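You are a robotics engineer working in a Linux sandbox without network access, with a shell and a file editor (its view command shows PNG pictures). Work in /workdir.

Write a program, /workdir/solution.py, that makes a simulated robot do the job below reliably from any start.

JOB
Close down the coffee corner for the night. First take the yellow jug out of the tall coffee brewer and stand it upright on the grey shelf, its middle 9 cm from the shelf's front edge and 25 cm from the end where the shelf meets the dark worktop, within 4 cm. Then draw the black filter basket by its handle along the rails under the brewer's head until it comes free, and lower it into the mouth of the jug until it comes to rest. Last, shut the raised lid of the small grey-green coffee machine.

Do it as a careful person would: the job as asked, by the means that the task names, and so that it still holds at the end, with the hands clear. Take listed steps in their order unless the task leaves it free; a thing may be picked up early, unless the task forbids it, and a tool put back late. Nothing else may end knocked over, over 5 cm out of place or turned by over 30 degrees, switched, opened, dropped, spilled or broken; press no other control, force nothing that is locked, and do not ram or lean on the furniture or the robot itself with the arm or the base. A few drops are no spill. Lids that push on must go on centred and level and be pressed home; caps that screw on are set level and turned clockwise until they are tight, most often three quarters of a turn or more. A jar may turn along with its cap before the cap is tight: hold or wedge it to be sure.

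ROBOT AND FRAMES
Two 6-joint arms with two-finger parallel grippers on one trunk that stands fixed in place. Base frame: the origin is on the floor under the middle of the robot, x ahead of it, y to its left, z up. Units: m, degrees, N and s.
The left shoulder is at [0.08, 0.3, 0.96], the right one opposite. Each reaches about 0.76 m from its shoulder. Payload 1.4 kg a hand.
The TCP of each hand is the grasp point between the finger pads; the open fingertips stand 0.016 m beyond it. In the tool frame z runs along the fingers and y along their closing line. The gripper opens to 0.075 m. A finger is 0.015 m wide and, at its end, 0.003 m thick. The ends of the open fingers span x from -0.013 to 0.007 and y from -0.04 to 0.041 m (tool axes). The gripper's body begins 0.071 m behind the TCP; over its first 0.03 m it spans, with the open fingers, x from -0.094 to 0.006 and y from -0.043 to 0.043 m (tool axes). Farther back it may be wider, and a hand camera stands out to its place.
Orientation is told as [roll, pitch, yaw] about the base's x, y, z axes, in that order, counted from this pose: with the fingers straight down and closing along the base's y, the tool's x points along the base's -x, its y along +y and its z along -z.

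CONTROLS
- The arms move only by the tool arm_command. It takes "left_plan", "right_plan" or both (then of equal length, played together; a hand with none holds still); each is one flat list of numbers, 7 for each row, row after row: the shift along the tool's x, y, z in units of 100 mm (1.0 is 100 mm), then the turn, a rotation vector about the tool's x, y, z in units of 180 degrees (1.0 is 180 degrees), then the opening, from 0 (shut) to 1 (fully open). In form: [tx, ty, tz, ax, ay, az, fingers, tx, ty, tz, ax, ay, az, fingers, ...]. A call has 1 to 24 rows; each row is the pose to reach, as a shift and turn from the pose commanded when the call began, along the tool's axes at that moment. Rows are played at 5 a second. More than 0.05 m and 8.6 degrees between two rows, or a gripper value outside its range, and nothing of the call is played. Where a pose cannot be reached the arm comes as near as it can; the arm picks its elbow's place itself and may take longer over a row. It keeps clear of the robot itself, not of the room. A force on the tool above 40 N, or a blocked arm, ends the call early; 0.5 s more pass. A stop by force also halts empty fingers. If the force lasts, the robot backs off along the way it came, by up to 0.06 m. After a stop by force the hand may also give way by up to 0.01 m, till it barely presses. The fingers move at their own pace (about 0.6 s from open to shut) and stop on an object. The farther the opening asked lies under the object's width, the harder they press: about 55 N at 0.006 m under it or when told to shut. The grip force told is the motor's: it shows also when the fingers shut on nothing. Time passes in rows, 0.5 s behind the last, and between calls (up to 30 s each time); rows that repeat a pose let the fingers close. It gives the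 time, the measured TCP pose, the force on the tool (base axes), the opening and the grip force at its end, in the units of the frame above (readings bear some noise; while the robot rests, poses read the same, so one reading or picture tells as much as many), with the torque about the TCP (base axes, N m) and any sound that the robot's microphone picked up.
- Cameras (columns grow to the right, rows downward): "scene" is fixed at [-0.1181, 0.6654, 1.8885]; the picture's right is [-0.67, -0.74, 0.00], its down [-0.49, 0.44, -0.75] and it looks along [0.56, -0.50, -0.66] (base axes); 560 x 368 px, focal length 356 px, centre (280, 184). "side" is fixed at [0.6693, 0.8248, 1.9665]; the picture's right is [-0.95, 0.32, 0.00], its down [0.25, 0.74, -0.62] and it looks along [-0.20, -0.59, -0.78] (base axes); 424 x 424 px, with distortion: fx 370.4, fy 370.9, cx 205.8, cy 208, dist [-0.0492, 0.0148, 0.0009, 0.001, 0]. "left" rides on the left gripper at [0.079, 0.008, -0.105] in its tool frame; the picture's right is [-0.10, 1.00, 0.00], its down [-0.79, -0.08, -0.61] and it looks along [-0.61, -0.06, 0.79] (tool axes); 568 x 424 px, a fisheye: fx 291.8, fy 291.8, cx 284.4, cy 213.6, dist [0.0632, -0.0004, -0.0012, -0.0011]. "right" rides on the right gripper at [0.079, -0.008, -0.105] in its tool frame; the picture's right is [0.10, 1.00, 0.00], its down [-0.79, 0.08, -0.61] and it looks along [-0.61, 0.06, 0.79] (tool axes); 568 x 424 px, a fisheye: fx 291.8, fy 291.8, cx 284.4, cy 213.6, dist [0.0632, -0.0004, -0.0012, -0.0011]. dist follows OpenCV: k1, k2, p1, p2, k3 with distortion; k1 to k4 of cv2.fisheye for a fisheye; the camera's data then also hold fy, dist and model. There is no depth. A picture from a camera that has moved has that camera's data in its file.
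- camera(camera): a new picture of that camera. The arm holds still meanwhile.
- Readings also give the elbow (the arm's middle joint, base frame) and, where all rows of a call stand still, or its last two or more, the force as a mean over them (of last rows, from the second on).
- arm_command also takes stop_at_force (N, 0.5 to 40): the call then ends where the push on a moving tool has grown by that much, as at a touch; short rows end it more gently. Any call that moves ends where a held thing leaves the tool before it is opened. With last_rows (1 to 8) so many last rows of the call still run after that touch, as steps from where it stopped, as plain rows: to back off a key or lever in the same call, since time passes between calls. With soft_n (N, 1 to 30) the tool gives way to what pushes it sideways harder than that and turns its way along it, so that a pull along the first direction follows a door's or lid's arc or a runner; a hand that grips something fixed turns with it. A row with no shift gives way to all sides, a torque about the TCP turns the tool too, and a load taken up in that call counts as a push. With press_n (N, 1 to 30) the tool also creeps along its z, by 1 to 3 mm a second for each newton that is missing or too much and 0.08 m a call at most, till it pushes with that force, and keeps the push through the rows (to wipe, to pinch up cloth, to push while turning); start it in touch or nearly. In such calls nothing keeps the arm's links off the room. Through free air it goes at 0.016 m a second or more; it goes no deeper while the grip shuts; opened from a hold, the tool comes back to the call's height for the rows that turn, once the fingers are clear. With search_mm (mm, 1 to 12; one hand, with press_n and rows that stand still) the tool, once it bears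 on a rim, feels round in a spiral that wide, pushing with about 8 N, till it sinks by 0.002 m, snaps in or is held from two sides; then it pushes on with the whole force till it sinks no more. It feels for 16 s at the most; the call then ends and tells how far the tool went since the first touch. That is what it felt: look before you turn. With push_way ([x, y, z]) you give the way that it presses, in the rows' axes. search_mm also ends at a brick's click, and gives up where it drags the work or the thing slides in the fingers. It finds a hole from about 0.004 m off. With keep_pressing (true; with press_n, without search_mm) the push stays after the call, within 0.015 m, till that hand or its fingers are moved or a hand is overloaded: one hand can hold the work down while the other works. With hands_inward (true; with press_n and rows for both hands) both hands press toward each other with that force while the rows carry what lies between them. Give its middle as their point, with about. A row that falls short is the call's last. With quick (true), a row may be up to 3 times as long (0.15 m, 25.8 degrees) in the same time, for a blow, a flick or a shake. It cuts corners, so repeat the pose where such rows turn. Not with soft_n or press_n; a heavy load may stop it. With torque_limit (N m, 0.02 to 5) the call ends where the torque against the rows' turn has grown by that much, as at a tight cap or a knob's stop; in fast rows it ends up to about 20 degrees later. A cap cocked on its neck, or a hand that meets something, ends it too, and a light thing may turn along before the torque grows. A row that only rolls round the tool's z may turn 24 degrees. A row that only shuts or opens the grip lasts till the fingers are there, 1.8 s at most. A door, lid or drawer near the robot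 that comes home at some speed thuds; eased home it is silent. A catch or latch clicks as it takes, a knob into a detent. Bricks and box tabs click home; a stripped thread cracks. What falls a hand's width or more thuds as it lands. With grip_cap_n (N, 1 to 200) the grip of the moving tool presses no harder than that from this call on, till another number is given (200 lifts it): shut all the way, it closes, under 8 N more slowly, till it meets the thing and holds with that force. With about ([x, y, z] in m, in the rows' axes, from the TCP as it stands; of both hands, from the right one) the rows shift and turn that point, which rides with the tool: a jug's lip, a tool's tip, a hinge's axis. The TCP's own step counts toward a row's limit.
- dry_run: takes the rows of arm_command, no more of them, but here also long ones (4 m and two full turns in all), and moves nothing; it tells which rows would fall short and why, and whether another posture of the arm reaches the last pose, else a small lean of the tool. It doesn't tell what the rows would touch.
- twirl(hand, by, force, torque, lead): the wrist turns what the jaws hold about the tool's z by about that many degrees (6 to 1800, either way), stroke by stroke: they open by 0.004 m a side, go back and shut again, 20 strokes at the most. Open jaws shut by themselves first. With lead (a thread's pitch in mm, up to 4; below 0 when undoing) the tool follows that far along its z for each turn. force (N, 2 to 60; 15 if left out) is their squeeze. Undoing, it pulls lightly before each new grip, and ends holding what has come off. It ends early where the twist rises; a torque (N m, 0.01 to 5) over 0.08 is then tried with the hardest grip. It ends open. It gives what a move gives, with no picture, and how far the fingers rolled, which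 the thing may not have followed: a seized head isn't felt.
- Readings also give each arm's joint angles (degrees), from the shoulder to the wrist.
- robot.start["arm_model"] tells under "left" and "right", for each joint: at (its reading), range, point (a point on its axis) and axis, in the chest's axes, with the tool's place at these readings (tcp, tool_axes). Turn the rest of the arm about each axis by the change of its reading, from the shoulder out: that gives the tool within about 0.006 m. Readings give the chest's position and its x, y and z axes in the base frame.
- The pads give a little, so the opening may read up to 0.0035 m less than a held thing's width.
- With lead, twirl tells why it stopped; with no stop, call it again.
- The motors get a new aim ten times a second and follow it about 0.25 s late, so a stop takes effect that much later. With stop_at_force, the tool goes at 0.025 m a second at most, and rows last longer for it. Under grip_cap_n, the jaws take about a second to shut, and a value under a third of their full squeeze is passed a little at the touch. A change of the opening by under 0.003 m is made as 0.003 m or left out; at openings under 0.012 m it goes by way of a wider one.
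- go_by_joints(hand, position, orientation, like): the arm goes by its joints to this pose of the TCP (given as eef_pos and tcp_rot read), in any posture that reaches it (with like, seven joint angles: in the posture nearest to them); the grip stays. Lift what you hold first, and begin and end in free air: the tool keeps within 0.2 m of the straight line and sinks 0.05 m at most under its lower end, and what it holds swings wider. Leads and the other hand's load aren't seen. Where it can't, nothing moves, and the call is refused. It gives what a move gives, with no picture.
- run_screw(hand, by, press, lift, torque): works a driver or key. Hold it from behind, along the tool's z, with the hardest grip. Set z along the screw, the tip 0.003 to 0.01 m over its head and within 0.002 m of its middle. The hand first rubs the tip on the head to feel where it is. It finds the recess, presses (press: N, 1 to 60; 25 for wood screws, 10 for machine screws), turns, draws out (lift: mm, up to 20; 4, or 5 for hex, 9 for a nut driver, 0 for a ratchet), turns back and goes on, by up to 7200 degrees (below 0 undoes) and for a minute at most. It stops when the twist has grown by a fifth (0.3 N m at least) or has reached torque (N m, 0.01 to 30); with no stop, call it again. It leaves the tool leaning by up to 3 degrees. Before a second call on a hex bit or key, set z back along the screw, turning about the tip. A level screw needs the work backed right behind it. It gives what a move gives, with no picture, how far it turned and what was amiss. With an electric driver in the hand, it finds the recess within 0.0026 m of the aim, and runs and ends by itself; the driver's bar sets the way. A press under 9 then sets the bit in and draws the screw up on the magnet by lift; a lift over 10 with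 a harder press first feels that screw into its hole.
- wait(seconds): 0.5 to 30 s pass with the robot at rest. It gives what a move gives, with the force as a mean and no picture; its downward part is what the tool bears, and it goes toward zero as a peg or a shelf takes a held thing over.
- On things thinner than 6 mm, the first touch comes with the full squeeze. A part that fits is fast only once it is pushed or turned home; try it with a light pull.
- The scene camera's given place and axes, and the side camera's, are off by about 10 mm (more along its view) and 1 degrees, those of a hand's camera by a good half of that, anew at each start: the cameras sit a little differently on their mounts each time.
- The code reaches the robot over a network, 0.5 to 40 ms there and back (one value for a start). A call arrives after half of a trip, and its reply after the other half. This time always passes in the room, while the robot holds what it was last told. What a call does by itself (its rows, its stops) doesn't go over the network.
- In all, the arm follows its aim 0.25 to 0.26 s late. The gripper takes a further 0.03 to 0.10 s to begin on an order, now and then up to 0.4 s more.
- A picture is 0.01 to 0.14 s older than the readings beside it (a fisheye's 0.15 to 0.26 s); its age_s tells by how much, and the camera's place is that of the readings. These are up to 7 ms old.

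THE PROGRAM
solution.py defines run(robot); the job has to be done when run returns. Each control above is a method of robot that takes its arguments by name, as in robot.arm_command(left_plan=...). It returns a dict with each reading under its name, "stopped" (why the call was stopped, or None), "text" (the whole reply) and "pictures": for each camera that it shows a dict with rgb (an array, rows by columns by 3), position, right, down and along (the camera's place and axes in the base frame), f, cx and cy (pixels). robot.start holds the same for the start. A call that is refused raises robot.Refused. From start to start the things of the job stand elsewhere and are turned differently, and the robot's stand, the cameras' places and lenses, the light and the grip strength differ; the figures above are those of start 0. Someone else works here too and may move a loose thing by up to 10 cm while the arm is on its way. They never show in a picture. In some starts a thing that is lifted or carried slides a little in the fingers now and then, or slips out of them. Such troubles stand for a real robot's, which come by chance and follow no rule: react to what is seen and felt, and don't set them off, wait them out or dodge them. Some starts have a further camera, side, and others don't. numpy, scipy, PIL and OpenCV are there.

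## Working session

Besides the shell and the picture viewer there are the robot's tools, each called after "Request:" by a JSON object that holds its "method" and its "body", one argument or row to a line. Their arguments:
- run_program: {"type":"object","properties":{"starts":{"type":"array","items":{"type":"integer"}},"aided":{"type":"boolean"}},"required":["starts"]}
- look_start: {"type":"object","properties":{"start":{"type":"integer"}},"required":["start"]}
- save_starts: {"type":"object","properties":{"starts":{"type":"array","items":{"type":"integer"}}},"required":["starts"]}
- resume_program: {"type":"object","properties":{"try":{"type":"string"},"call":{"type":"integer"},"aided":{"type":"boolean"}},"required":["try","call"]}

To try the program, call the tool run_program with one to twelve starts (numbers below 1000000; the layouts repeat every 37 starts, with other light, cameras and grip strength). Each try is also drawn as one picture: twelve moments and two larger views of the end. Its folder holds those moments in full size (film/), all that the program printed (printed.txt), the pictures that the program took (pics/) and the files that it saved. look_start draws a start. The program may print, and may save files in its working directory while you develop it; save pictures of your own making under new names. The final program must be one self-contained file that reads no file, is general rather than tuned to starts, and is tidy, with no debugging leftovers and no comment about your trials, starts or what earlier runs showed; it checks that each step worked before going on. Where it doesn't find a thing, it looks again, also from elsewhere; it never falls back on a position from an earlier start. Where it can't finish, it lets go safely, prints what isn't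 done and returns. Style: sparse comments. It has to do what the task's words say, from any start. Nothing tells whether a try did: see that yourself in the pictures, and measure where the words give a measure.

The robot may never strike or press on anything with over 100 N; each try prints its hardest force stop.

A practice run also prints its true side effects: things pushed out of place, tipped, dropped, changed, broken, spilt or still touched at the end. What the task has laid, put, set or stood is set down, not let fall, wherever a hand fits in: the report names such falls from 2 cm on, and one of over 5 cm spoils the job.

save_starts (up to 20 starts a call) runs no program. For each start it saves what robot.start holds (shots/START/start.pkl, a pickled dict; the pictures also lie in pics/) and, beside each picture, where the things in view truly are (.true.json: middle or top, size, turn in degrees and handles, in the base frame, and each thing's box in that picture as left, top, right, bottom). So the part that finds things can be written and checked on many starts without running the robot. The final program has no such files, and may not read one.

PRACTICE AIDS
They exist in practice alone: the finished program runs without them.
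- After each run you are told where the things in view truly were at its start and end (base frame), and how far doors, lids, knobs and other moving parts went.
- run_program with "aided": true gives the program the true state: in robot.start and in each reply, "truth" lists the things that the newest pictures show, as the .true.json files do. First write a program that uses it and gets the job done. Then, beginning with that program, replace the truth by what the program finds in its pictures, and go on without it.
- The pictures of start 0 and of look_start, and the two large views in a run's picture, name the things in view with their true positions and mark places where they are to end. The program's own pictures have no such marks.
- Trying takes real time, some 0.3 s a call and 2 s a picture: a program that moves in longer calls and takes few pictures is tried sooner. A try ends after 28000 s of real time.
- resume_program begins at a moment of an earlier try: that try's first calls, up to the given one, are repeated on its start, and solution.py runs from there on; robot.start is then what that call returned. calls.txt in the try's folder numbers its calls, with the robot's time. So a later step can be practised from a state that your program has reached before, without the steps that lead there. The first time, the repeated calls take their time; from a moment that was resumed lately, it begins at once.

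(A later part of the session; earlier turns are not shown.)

View /workdir/dev/m.png

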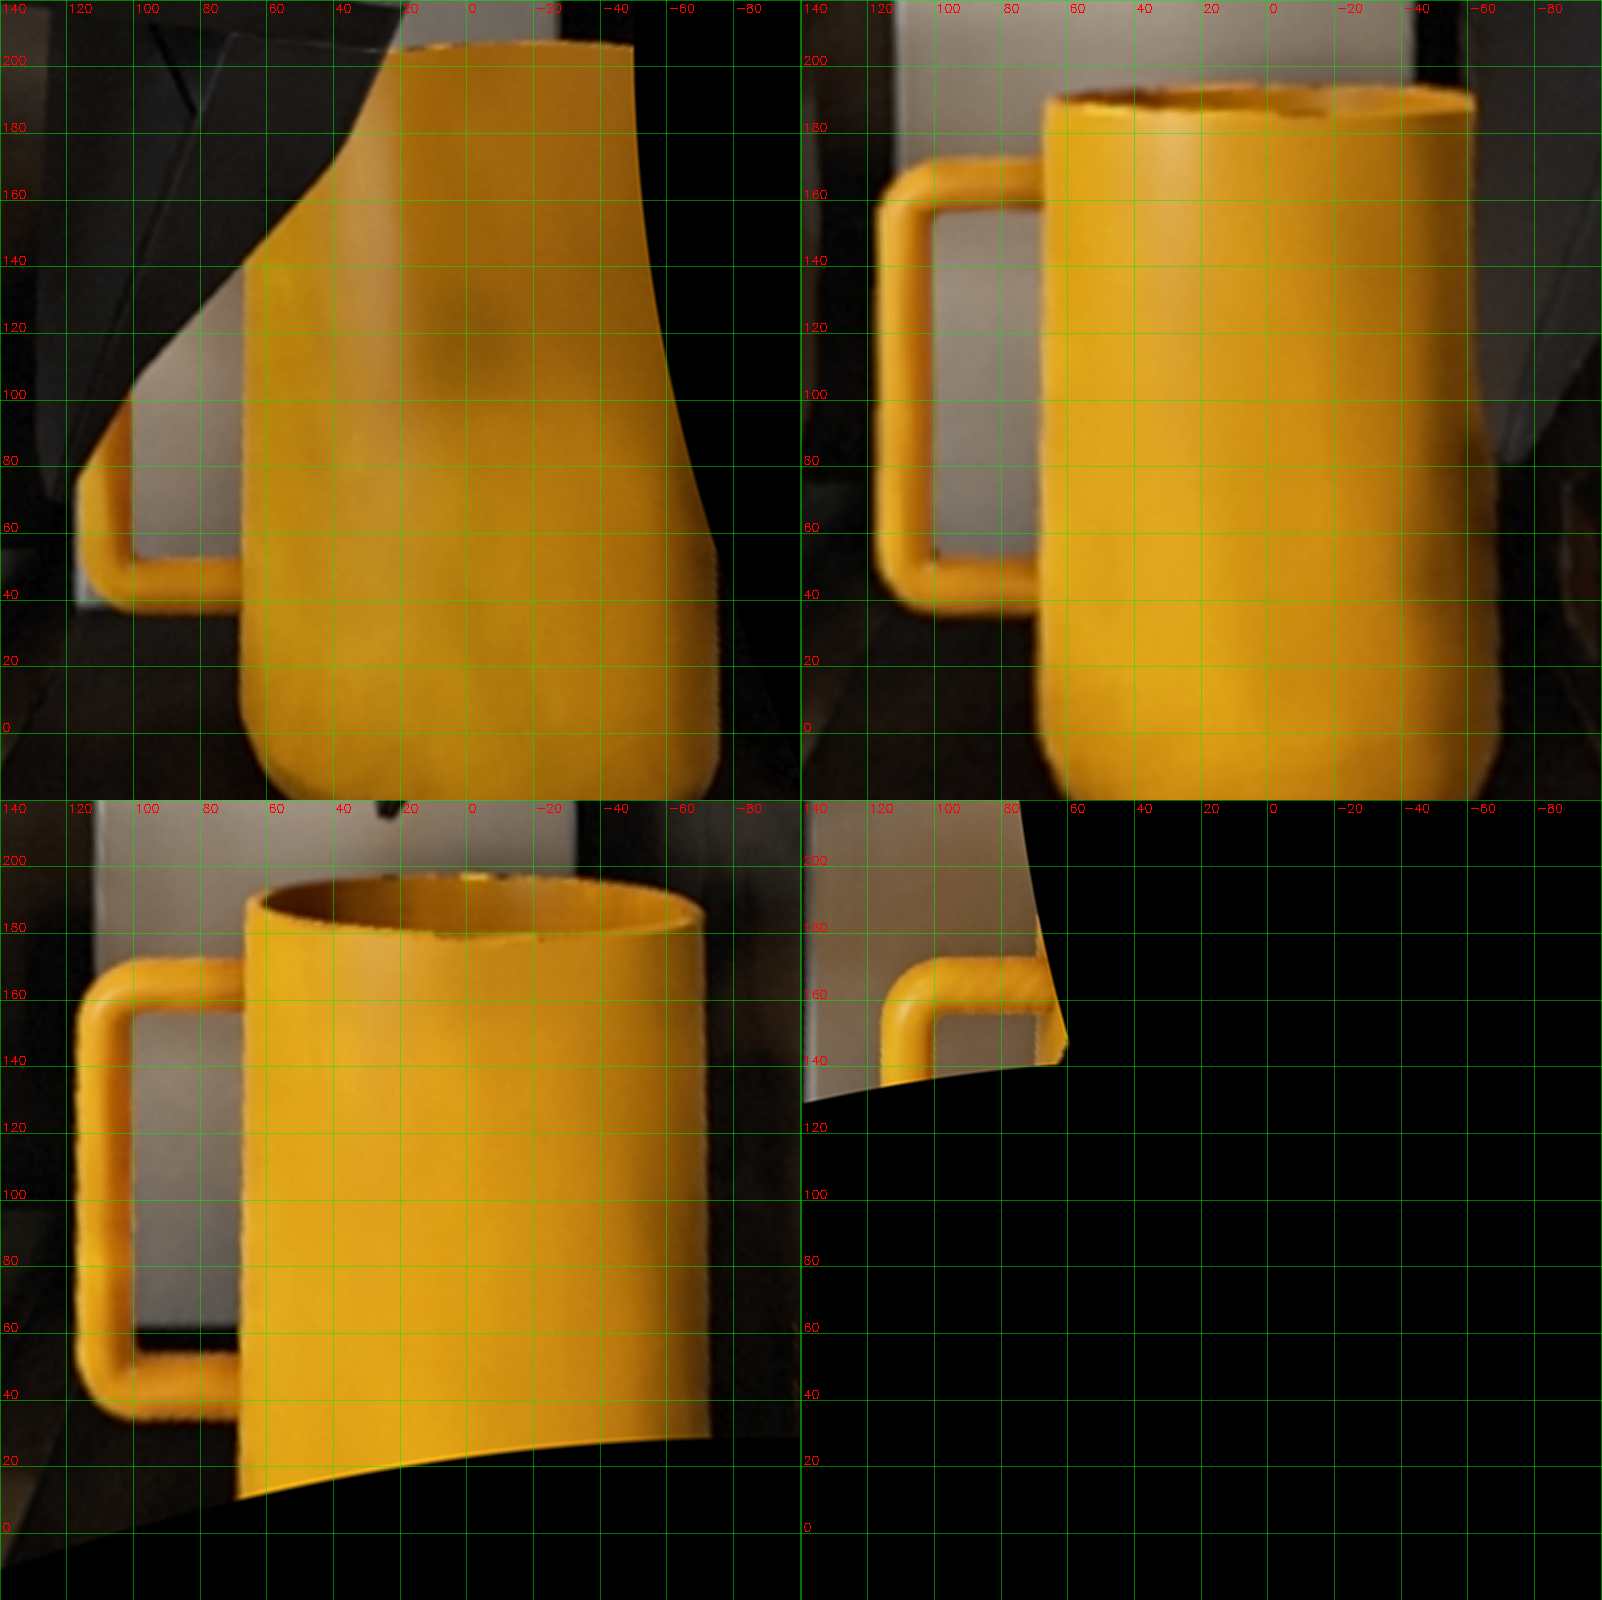

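```bash
mkdir -p /workdir/src; cd /workdir/src; cat > a_geo.py <<'E'
"""Closes down the coffee corner: jug onto the shelf, filter basket into the jug, pad machine's lid shut.

Room coordinates have the base's axes and start at the shelf's top front corner next to the dark worktop.
"""
import copy
import itertools

import cv2
import numpy as np
from scipy.spatial.transform import Rotation

X, Y, Z = np.eye(3)
DOWN = np.diag([-1.0, 1, -1])

SHELF_HEIGHT = 0.9
WALL_Y, BREWER_Y, MACHINE_Y = -0.961, -0.805, -0.588
PLATE_Z = 0.028
JUG_R, JUG_WALL, JUG_H = 0.0665, 0.004, 0.19
LOOP_R, LOOP_LOW, LOOP_HIGH, BAR_R = 0.109, 0.045, 0.165, 0.0075
BASKET_HOME = np.array([0.129, BREWER_Y, 0.401])
HINGE = np.array([0.225, MACHINE_Y, 0.285])
UPPER_ARM, FOREARM, WRIST_LINK, HAND_LENGTH, HAND_OFFSET = 0.264, 0.2523, 0.0739, 0.1665, 0.0438
FULL_OPENING = 0.075


class GiveUp(Exception):
    pass


def norm(v):
    return np.linalg.norm(v, axis=-1)


def unit(v):
    return v / (norm(v)[..., None] + 1e-12)


def dot(a, b):
    return np.sum(a * b, -1)


def wrap(degrees):
    return (degrees + 180) % 360 - 180


def rot(axis, degrees):
    return Rotation.from_rotvec(np.radians(degrees) * axis).as_matrix()


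def heading(degrees):
    return rot(Z, degrees)[:, 0]


def bearing(v):
    return np.degrees(np.arctan2(v[..., 1], v[..., 0]))


def pose(p=(0, 0, 0), R=np.eye(3)):
    T = np.eye(4)
    T[:3, :3], T[:3, 3] = R, p
    return T


def tool(p, azimuth, dip, roll=0):
    return pose(p, rot(Z, azimuth) @ rot(Y, dip - 90) @ DOWN @ rot(Z, roll))


def shifted(T, v):
    return pose(v) @ T


def backed(T, distance):
    return T @ pose(-distance * Z)


def carry(T, points):
    return points @ T[:3, :3].T + T[:3, 3]


def inverse(T):
    return np.linalg.inv(T)


def gap(A, B):
    turn = Rotation.from_matrix(A[:3, :3].T @ B[:3, :3]).magnitude()
    return norm(A[:3, 3] - B[:3, 3]), np.degrees(turn)


def tilt(T):
    return np.degrees(np.arccos(np.clip(T[2, 2], -1, 1)))


def between(way, step=0.02, turn=5):
    """The poses along straight lines through the given ones, the first left out."""
    poses = []
    for A, B in zip(way, way[1:]):
        distance, angle = gap(A, B)
        count = max(1, int(np.ceil(max(distance / step, angle / turn))))
        share = np.arange(1, count + 1)[:, None] / count
        spin = Rotation.from_matrix(A[:3, :3].T @ B[:3, :3]).as_rotvec()
        T = np.tile(np.eye(4), (count, 1, 1))
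        T[:, :3, :3] = A[:3, :3] @ Rotation.from_rotvec(share * spin).as_matrix()
        T[:, :3, 3] = A[:3, 3] + share * (B[:3, 3] - A[:3, 3])
        poses.append(T)
    return np.concatenate(poses)


def posture(base, T):
    """For many tool poses: the room left to the arm's limits (mm or degrees) and where its joints lie."""
    p, x, z = T[:, :3, 3], T[:, :3, 0], T[:, :3, 2]
    wrist = p - HAND_OFFSET * x - HAND_LENGTH * z
    out = unit((wrist - base) * [1, 1, 0])
    across = np.cross(Z, out)
    link = unit(z - dot(z, across)[:, None] * across)
    knuckle = wrist - WRIST_LINK * link
    shoulder = base + 0.02 * out
    far, high = dot(knuckle - shoulder, out), knuckle[:, 2] - base[2]
    stretch = np.hypot(far, high)
    bend = np.arccos(np.clip((stretch ** 2 - UPPER_ARM ** 2 - FOREARM ** 2) / (2 * UPPER_ARM * FOREARM), -1, 1))
    rise = np.arctan2(high, far) + np.arctan2(FOREARM * np.sin(bend), UPPER_ARM + FOREARM * np.cos(bend))
    under = np.cross(across, link)
    pitch = wrap(np.degrees(rise - bend - np.arctan2(link[:, 2], dot(link, out))) - 13.8)
    yaw = np.degrees(np.arcsin(np.clip(dot(z, across), -1, 1)))
    roll = np.degrees(np.arctan2(dot(x, np.cross(z, under)), dot(x, under)))
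    room = np.min([(UPPER_ARM + FOREARM - stretch) * 1000, 178 - np.degrees(rise), 161 - np.degrees(bend),
                   88 - abs(pitch), 88 - abs(yaw), 118 - abs(roll)], 0)
    elbow = shoulder + UPPER_ARM * (np.cos(rise)[:, None] * out + np.sin(rise)[:, None] * Z)
    return room, dict(shoulder=shoulder, elbow=elbow, knuckle=knuckle, wrist=wrist, link=link, across=across, up=-under)


def beads(a, b, count, radius):
    return np.c_[np.linspace(a, b, count), np.full(count, radius)]


def finger_balls(opening):
    parts = []
    for sign in (1, -1):
        def at(x, y, z):
            return x, sign * (opening / 2 + y), z
        parts += [beads(at(0.005, 0.001, 0.015), at(0.005, 0.001, -0.05), 9, 0.0015),
                  beads(at(-0.008, 0.001, 0.015), at(-0.046, 0.001, -0.042), 7, 0.0015),
                  beads(at(0.005, 0.005, -0.015), at(0.005, 0.02, -0.052), 5, 0.002)]
    return np.concatenate(parts)


def palm_balls(opening):
    parts = [beads((-0.044, 0, -0.095), (-0.044, 0, -0.17), 4, 0.031), beads((-0.082, 0, -0.08), (-0.082, 0, -0.088), 2, 0.014),
             beads((0.02, 0, -0.11), (0.06, 0, -0.11), 3, 0.008), beads((0.088, -0.006, -0.11), (0.088, 0.006, -0.11), 2, 0.02)]
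    for y, z in [(0, -0.067), (0.02, -0.067), (0.037, -0.067), (opening / 2 + 0.016, -0.058)]:
        parts += [beads((0, sign * y, z), (-0.088, sign * y, z), 6, 0.007) for sign in {1, -1 if y else 1}]
    return np.concatenate(parts)


def placed(T, balls):
    centres = np.einsum('nij,mj->nmi', T[:, :3, :3], balls[:, :3]) + T[:, None, :3, 3]
    return np.concatenate([centres, np.broadcast_to(balls[:, 3:], centres.shape[:2] + (1,))], -1)


def arm_balls(joints):
    j, balls = joints, []
    for a, b, count, radius in (('shoulder', 'elbow', 5, 0.045), ('elbow', 'knuckle', 8, 0.04), ('knuckle', 'wrist', 3, 0.034)):
        balls += [(j[a] + share * (j[b] - j[a]), radius) for share in np.linspace(0, 1, count, endpoint=False)]
    balls.append((j['wrist'] + 0.062 * j['up'], 0.036))
    for angle in np.arange(10) * np.pi / 5:
        balls.append((j['wrist'] + 0.089 * j['up'] + 0.028 * (np.cos(angle) * j['link'] + np.sin(angle) * j['across']), 0.008))
    return np.stack([np.c_[centre, np.full(len(centre), radius)] for centre, radius in balls], 1)


def jug_balls():
    parts = [beads((LOOP_R, 0, LOOP_LOW), (LOOP_R, 0, LOOP_HIGH), 8, BAR_R)]
    for angle in range(0, 360, 20):
        side = (JUG_R - 0.008) * heading(angle)
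        parts.append(beads(side + 0.008 * Z, side + (JUG_H - 0.008) * Z, 6, 0.008))
    return np.concatenate(parts)


def to_box(P, lo, hi):
    d = np.maximum(np.subtract(lo, P), P - hi)
    return norm(np.maximum(d, 0)) + np.minimum(d.max(-1), 0)


def to_drum(P, x, y, z0, z1, r0, r1):
    height = np.clip(P[..., 2], z0, z1)
    side = np.hypot(P[..., 0] - x, P[..., 1] - y) - r0 - (r1 - r0) * (height - z0) / (z1 - z0)
    return np.where(side > 0, np.hypot(side, P[..., 2] - height), np.maximum(side, np.maximum(z0 - P[..., 2], P[..., 2] - z1)))


def to_jug_wall(P):
    return np.hypot(np.hypot(P[..., 0], P[..., 1]) - JUG_R + JUG_WALL / 2, P[..., 2] - np.clip(P[..., 2], 0, JUG_H)) - JUG_WALL / 2


def to_jug_loop(P):
    bars = [to_box(P, (JUG_R, 0, z), (LOOP_R, 0, z)) for z in (LOOP_LOW, LOOP_HIGH)]
    return np.min(bars + [to_box(P, (LOOP_R, 0, LOOP_LOW), (LOOP_R, 0, LOOP_HIGH))], 0) - BAR_R


def to_jug(P):
    return np.minimum(to_jug_wall(P), to_jug_loop(P))


def to_basket(P):
    return np.min([to_drum(P, 0, 0, -0.071, 0.015, 0.03, 0.065), to_box(P, (-0.151, -0.011, -0.01), (0, 0.011, 0.01)),
                   to_box(P, (-0.045, -0.088, 0), (0.045, 0.088, 0.012))], 0)


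def to_lid(P):
    return np.minimum(to_box(P, (-0.142, -0.067, 0), (0.016, 0.067, 0.018)), to_box(P, (-0.16, -0.02, -0.015), (-0.14, 0.02, 0.012)))


def centred(y, x0, x1, half, z0, z1):
    return (x0, y - half, z0), (x1, y + half, z1)


FLOORS = [((0, WALL_Y, -0.9), (0.41, 0, 0)), centred(BREWER_Y, 0.027, 0.38, 0.098, 0, PLATE_Z)]
BLOCKS = [((-0.21, 0, -0.9), (0.41, 1, 0)), ((0.008, -1.5, -0.9), (1, WALL_Y, 1.5)),
          ((0.012, WALL_Y, 0.05), (0.12, -0.95, 0.14)), ((0.048, WALL_Y, 0.01), (0.092, -0.925, 0.125)),
          centred(BREWER_Y, 0.22, 0.38, 0.099, 0, 0.45), centred(BREWER_Y, 0.027, 0.38, 0.101, 0.43, 0.56),
          centred(BREWER_Y + 0.085, 0.049, 0.22, 0.015, 0.4, 0.43), centred(BREWER_Y - 0.085, 0.049, 0.22, 0.015, 0.4, 0.43),
          centred(BREWER_Y - 0.062, 0.018, 0.03, 0.012, 0.48, 0.504),
          centred(MACHINE_Y, 0.08, 0.35, 0.069, 0.165, 0.268), centred(MACHINE_Y, 0.071, 0.08, 0.012, 0.188, 0.212),
          centred(MACHINE_Y, 0.19, 0.35, 0.069, 0, 0.27), centred(MACHINE_Y, 0.067, 0.35, 0.075, 0, 0.022),
          centred(MACHINE_Y, 0.1, 0.17, 0.025, 0.14, 0.17)]
DRUMS = [(0.275, -0.407, 0, 0.41, 0.076, 0.076), (0.173, -0.461, 0.08, 0.27, 0.015, 0.015), (0.325, -0.27, 0, 0.255, 0.053, 0.053)]


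def to_furniture(P, floors=True):
    return np.min([to_box(P, *box) for box in BLOCKS + FLOORS * floors] + [to_drum(P, *drum) for drum in DRUMS], 0)


def lid_pose(angle):
    return pose(HINGE, rot(Y, angle))


def clearance(balls, distance, frame=np.eye(4)):
    return (distance(carry(inverse(frame), balls[..., :3])) - balls[..., 3]).min(-1)


def rim_grip(angle, side, dip):
    """Tool pose in the jug's frame for a pinch on its wall, and how deep the fingertips then are."""
    s, c = np.sin(np.radians(dip)), np.cos(np.radians(dip))
    depth = min(0.066 * s - 0.003, 0.04)
    tip, rear = 0.016 * c + 0.008 * s, 0.016 * c - 0.006 * s - depth * c / s
    half = (tip - rear) / 2
    radius = (JUG_R + np.sqrt((JUG_R - JUG_WALL) ** 2 - half ** 2)) / 2
    azimuth = angle - 90 * side
    p = radius * heading(angle) - (tip + rear) / 2 * heading(azimuth) + (JUG_H - depth + 0.016 * s + 0.006 * c) * Z
    return tool(p, azimuth, dip), depth


def loop_grip(azimuth, dip, height):
    """Tool pose in the jug's frame for a grip on the upright bar of its handle."""
    return tool((LOOP_R, 0, height), azimuth, dip) @ pose((0, 0, 0.006))
E
cd /workdir/dev; cat > lay.py <<'E'
import sys,json,glob,pickle;sys.path.insert(0,'/workdir/src')
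from a_geo import *
def layouts():
    out=[]
    for s in range(37):
        T={t['name']:t for f in glob.glob(f'/workdir/shots/{s}/pics/*.true.json') for t in json.load(open(f))['things']}
        o=np.array(T['coffee shelf']['top'])+[-.11,.37,0];j=T['yellow coffee jug']
        c=np.array(j['centre'])-.026*heading(j['yaw'])-o;c[2]=PLATE_Z
        out.append((o,pose(c,rot(Z,j['yaw'])),j['yaw']))
    return out
E
cat > st1.py <<'E'
from lay import *
def score(base,T,opening,J,skip):
    room,j=posture(base,T);F=placed(T,finger_balls(opening));B=np.concatenate([placed(T,palm_balls(opening)),arm_balls(j)],1);A=np.concatenate([F,B],1)
    c=np.min([clearance(A,to_furniture),clearance(A,to_basket,pose(BASKET_HOME)),clearance(A,to_lid,lid_pose(60))],0)
    return room,c,F,B
for s,(o,J,yaw) in enumerate(layouts()):
    base=np.array([.06,-.3,.96])-o;res={}
    for dip in(15,20,25,30,35):
        best=(-1,)
        for side in(1,-1):
            for az in range(-60,61,5):
                G,h=rim_grip(az+90*side-yaw,side,dip);G=J@G;out=side*heading(az+90)*.004
                up=shifted(G,out+(h+.008)*Z)
                T=between([G,G,up,shifted(up,-.1*heading(az))],.02)
                room,c,F,B=score(base,T,.04,J,0)
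                cj=clearance(F,to_jug_loop,J).min()
                v=min(c.min(),cj)
                if room.min()>5 and v>best[0]: best=(round(v,3),side,az)
        res[dip]=best
    best=(-1,)
    for az in range(-60,61,5):
        for dip in(0,10,20):
            G=J@loop_grip(az-yaw,dip,.125)
            T=between([G,G,backed(G,.1)],.01);room,c,F,B=score(base,T,.04,J,0)
            v=min(c.min(),clearance(B,to_jug,J).min(),clearance(F,to_jug_wall,J).min()+.01)
            if room.min()>5 and v>best[0]: best=(round(v,3),az,dip,round(wrap(az-yaw-180)))
    print(s,np.round(J[:2,3]-[0,BREWER_Y],3),yaw,'|',*[f'{d}:{b}' for d,b in res.items()],'| H',best)
E
python3 st1.py | sed 's/np.float64//g'
```

```text
0 [ 0.149 -0.036] 88.0 | 15:((-0.004), -1, -15) 20:((-0.013), -1, -15) 25:((-0.019), -1, 10) 30:((-0.022), -1, 10) 35:((-0.024), -1, 10) | H ((0.017), -5, 0, 87)
1 [ 0.096 -0.003] 25.0 | 15:((0.023), -1, 5) 20:((0.013), 1, 50) 25:((0.003), -1, -5) 30:((-0.008), -1, -45) 35:((-0.02), 1, 55) | H ((-0.009), -30, 0, 125)
2 [ 0.091 -0.022] 14.0 | 15:((0.03), 1, 45) 20:((0.021), 1, 45) 25:((0.008), 1, 45) 30:((-0.004), -1, -15) 35:((-0.018), 1, 40) | H ((-0.009), -40, 20, 126)
3 [0.15  0.037] -76.0 | 15:((-0.006), 1, 15) 20:((-0.011), 1, -10) 25:((-0.008), 1, -10) 30:((-0.011), 1, -10) 35:((-0.021), 1, -5) | H ((0.006), 5, 0, -99)
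4 [ 0.09  -0.031] 0.0 | 15:((0.033), 1, 45) 20:((0.022), 1, 45) 25:((0.01), 1, 40) 30:((-0.003), -1, -20) 35:((-0.016), 1, 35) | H ((-0.012), -50, 0, 130)
5 [0.083 0.019] 23.0 | 15:((0.036), -1, -45) 20:((0.023), 1, 5) 25:((0.013), -1, -40) 30:((0.007), 1, -25) 35:((-0.005), 1, -20) | H ((-0.015), -25, 0, 132)
6 [0.099 0.012] 22.0 | 15:((0.026), 1, 0) 20:((0.013), 1, 5) 25:((0.002), -1, -40) 30:((-0.004), 1, -25) 35:((-0.018), -1, -40) | H ((-0.016), -30, 0, 128)
7 [ 0.095 -0.021] 15.0 | 15:((0.028), 1, 45) 20:((0.018), 1, 45) 25:((0.006), 1, 45) 30:((-0.007), 1, 40) 35:((-0.02), 1, 55) | H ((-0.011), -40, 0, 125)
8 [0.115 0.03 ] -77.0 | 15:((0.023), 1, 10) 20:((0.008), 1, 15) 25:((-0.003), 1, 20) 30:((-0.016), 1, 25) 35:((-0.028), 1, 20) | H ((0.008), 10, 10, -93)
9 [ 0.122 -0.039] 91.0 | 15:((0.014), -1, -10) 20:((0.003), -1, -15) 25:((-0.007), -1, -20) 30:((-0.018), 1, 40) 35:((-0.021), -1, 5) | H ((0.021), -10, 10, 79)
10 [0.153 0.053] -89.0 | 15:((-0.003), -1, -30) 20:((-0.012), -1, -45) 25:((-0.012), 1, 0) 30:((-0.012), 1, 0) 35:((-0.037), 1, 40) | H ((0.019), 10, 10, -81)
11 [0.105 0.039] -111.0 | 15:((0.017), 1, 10) 20:((0.013), 1, 15) 25:((-0.001), 1, 20) 30:((-0.004), 1, -10) 35:((-0.005), 1, -10) | H ((0.028), -10, 0, -79)
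12 [0.126 0.021] -165.0 | 15:((0.011), 1, 10) 20:((-0.001), 1, 10) 25:((-0.007), 1, -20) 30:((-0.006), 1, -25) 35:((-0.014), 1, -20) | H ((0.032), 15, 0, 0)
13 [0.127 0.013] -90.0 | 15:((0.009), 1, 5) 20:((-0.001), 1, 10) 25:((-0.005), 1, -25) 30:((-0.018), 1, -15) 35:((-0.028), 1, 30) | H ((0.011), -5, 0, -95)
14 [0.116 0.014] -91.0 | 15:((0.016), 1, 5) 20:((0.007), 1, 10) 25:((-0.003), 1, -25) 30:((-0.008), 1, -20) 35:((-0.027), 1, 30) | H ((0.012), -5, 0, -94)
15 [0.136 0.032] -67.0 | 15:((0.009), 1, 15) 20:((-0.005), 1, -10) 25:((-0.007), 1, -10) 30:((-0.008), 1, -10) 35:((-0.027), 1, 0) | H ((0.002), 10, 0, -103)
16 [ 0.142 -0.003] 176.0 | 15:((-0.007), -1, -5) 20:((-0.009), 1, -30) 25:((-0.013), 1, -30) 30:((-0.024), -1, -45) 35:((-0.034), -1, -50) | H ((0.032), -5, 0, -1)
17 [ 0.093 -0.016] 19.0 | 15:((0.029), -1, 0) 20:((0.016), -1, -5) 25:((0.006), 1, 45) 30:((-0.006), -1, -15) 35:((-0.018), 1, 55) | H ((-0.008), -35, 20, 126)
18 [ 0.146 -0.013] 59.0 | 15:((-0.005), -1, -10) 20:((-0.009), -1, -10) 25:((-0.017), -1, -10) 30:((-0.026), 1, 40) 35:((-0.035), -1, -25) | H ((-0.006), -10, 0, 111)
19 [0.147 0.038] -180.0 | 15:((-0.004), -1, -40) 20:((-0.01), 1, -10) 25:((-0.009), 1, -10) 30:((-0.01), 1, -10) 35:((-0.02), 1, -5) | H ((0.032), 0, 0, 0)
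20 [0.141 0.048] -95.0 | 15:((0.005), 1, 20) 20:((-0.004), 1, 25) 25:((-0.016), 1, 5) 30:((-0.025), 1, 30) 35:((-0.039), 1, 45) | H ((0.025), 10, 10, -75)
21 [0.138 0.052] -96.0 | 15:((0.004), 1, 20) 20:((-0.006), -1, -25) 25:((-0.012), 1, 0) 30:((-0.011), 1, 0) 35:((-0.011), 1, 0) | H ((0.026), 10, 10, -74)
22 [ 0.102 -0.001] 36.0 | 15:((0.019), 1, 50) 20:((0.009), -1, 0) 25:((-0.0), -1, -45) 30:((-0.013), 1, 50) 35:((-0.021), 1, 50) | H ((-0.007), -20, 0, 124)
23 [0.131 0.014] -162.0 | 15:((0.007), 1, 10) 20:((-0.004), 1, -20) 25:((-0.007), 1, -20) 30:((-0.017), 1, -15) 35:((-0.028), -1, -40) | H ((0.032), 20, 0, 2)
24 [ 0.119 -0.01 ] 87.0 | 15:((0.012), -1, -5) 20:((0.003), -1, -5) 25:((-0.007), -1, -45) 30:((-0.015), 1, 45) 35:((-0.026), 1, 40) | H ((0.008), 0, 0, 93)
25 [0.071 0.009] -5.0 | 15:((0.041), 1, -5) 20:((0.028), 1, 0) 25:((0.017), -1, -45) 30:((0.004), 1, -30) 35:((-0.007), 1, 20) | H ((-0.02), 15, 20, -160)
26 [0.074 0.01 ] 5.0 | 15:((0.04), 1, 0) 20:((0.029), 1, 5) 25:((0.017), 1, 10) 30:((0.004), 1, 15) 35:((-0.009), 1, 15) | H ((-0.018), -40, 20, 135)
27 [0.091 0.029] 1.0 | 15:((0.035), -1, -40) 20:((0.02), 1, 10) 25:((0.01), -1, -35) 30:((0.002), 1, -15) 35:((-0.003), 1, -15) | H ((-0.019), 20, 20, -161)
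28 [0.1  0.03] -3.0 | 15:((0.027), 1, 10) 20:((0.016), 1, 15) 25:((0.003), -1, -35) 30:((0.001), 1, -15) 35:((-0.009), 1, -10) | H ((-0.019), -10, 20, 173)
29 [0.095 0.026] 6.0 | 15:((0.03), -1, -45) 20:((0.017), 1, 10) 25:((0.007), -1, -40) 30:((-0.002), 1, -25) 35:((-0.001), 1, -25) | H ((-0.019), 25, 20, -161)
30 [0.137 0.04 ] -107.0 | 15:((0.007), 1, 15) 20:((-0.006), 1, 20) 25:((-0.008), 1, -10) 30:((-0.009), 1, -10) 35:((-0.008), 1, -10) | H ((0.026), 0, 10, -73)
31 [0.153 0.03 ] -113.0 | 15:((-0.006), 1, -10) 20:((-0.009), 1, -10) 25:((-0.009), 1, -15) 30:((-0.02), 1, -5) 35:((-0.033), -1, -35) | H ((0.025), -5, 10, -72)
32 [0.136 0.033] -139.0 | 15:((0.007), 1, 15) 20:((-0.008), 1, 20) 25:((-0.009), 1, -10) 30:((-0.008), 1, -15) 35:((-0.021), 1, -5) | H ((0.028), 30, 0, -11)
33 [0.149 0.041] -170.0 | 15:((0.001), 1, 20) 20:((-0.007), 1, -5) 25:((-0.019), 1, 25) 30:((-0.032), 1, 30) 35:(-1,) | H ((0.032), 10, 0, 0)
34 [0.112 0.033] -28.0 | 15:((0.022), 1, 10) 20:((0.01), 1, 15) 25:((-0.002), 1, -10) 30:((-0.005), 1, -15) 35:((-0.016), 1, -5) | H ((-0.017), 20, 0, -132)
35 [0.111 0.06 ] -92.0 | 15:((0.015), -1, -40) 20:((0.009), -1, -30) 25:((-0.002), -1, -25) 30:((-0.009), 1, 5) 35:((-0.013), 1, 5) | H ((0.026), 15, 10, -73)
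36 [ 0.125 -0.017] 166.0 | 15:((0.01), -1, -5) 20:((0.003), -1, -10) 25:((-0.011), -1, -15) 30:((-0.019), -1, -15) 35:((-0.027), -1, -20) | H ((0.032), -15, 0, -1)
```

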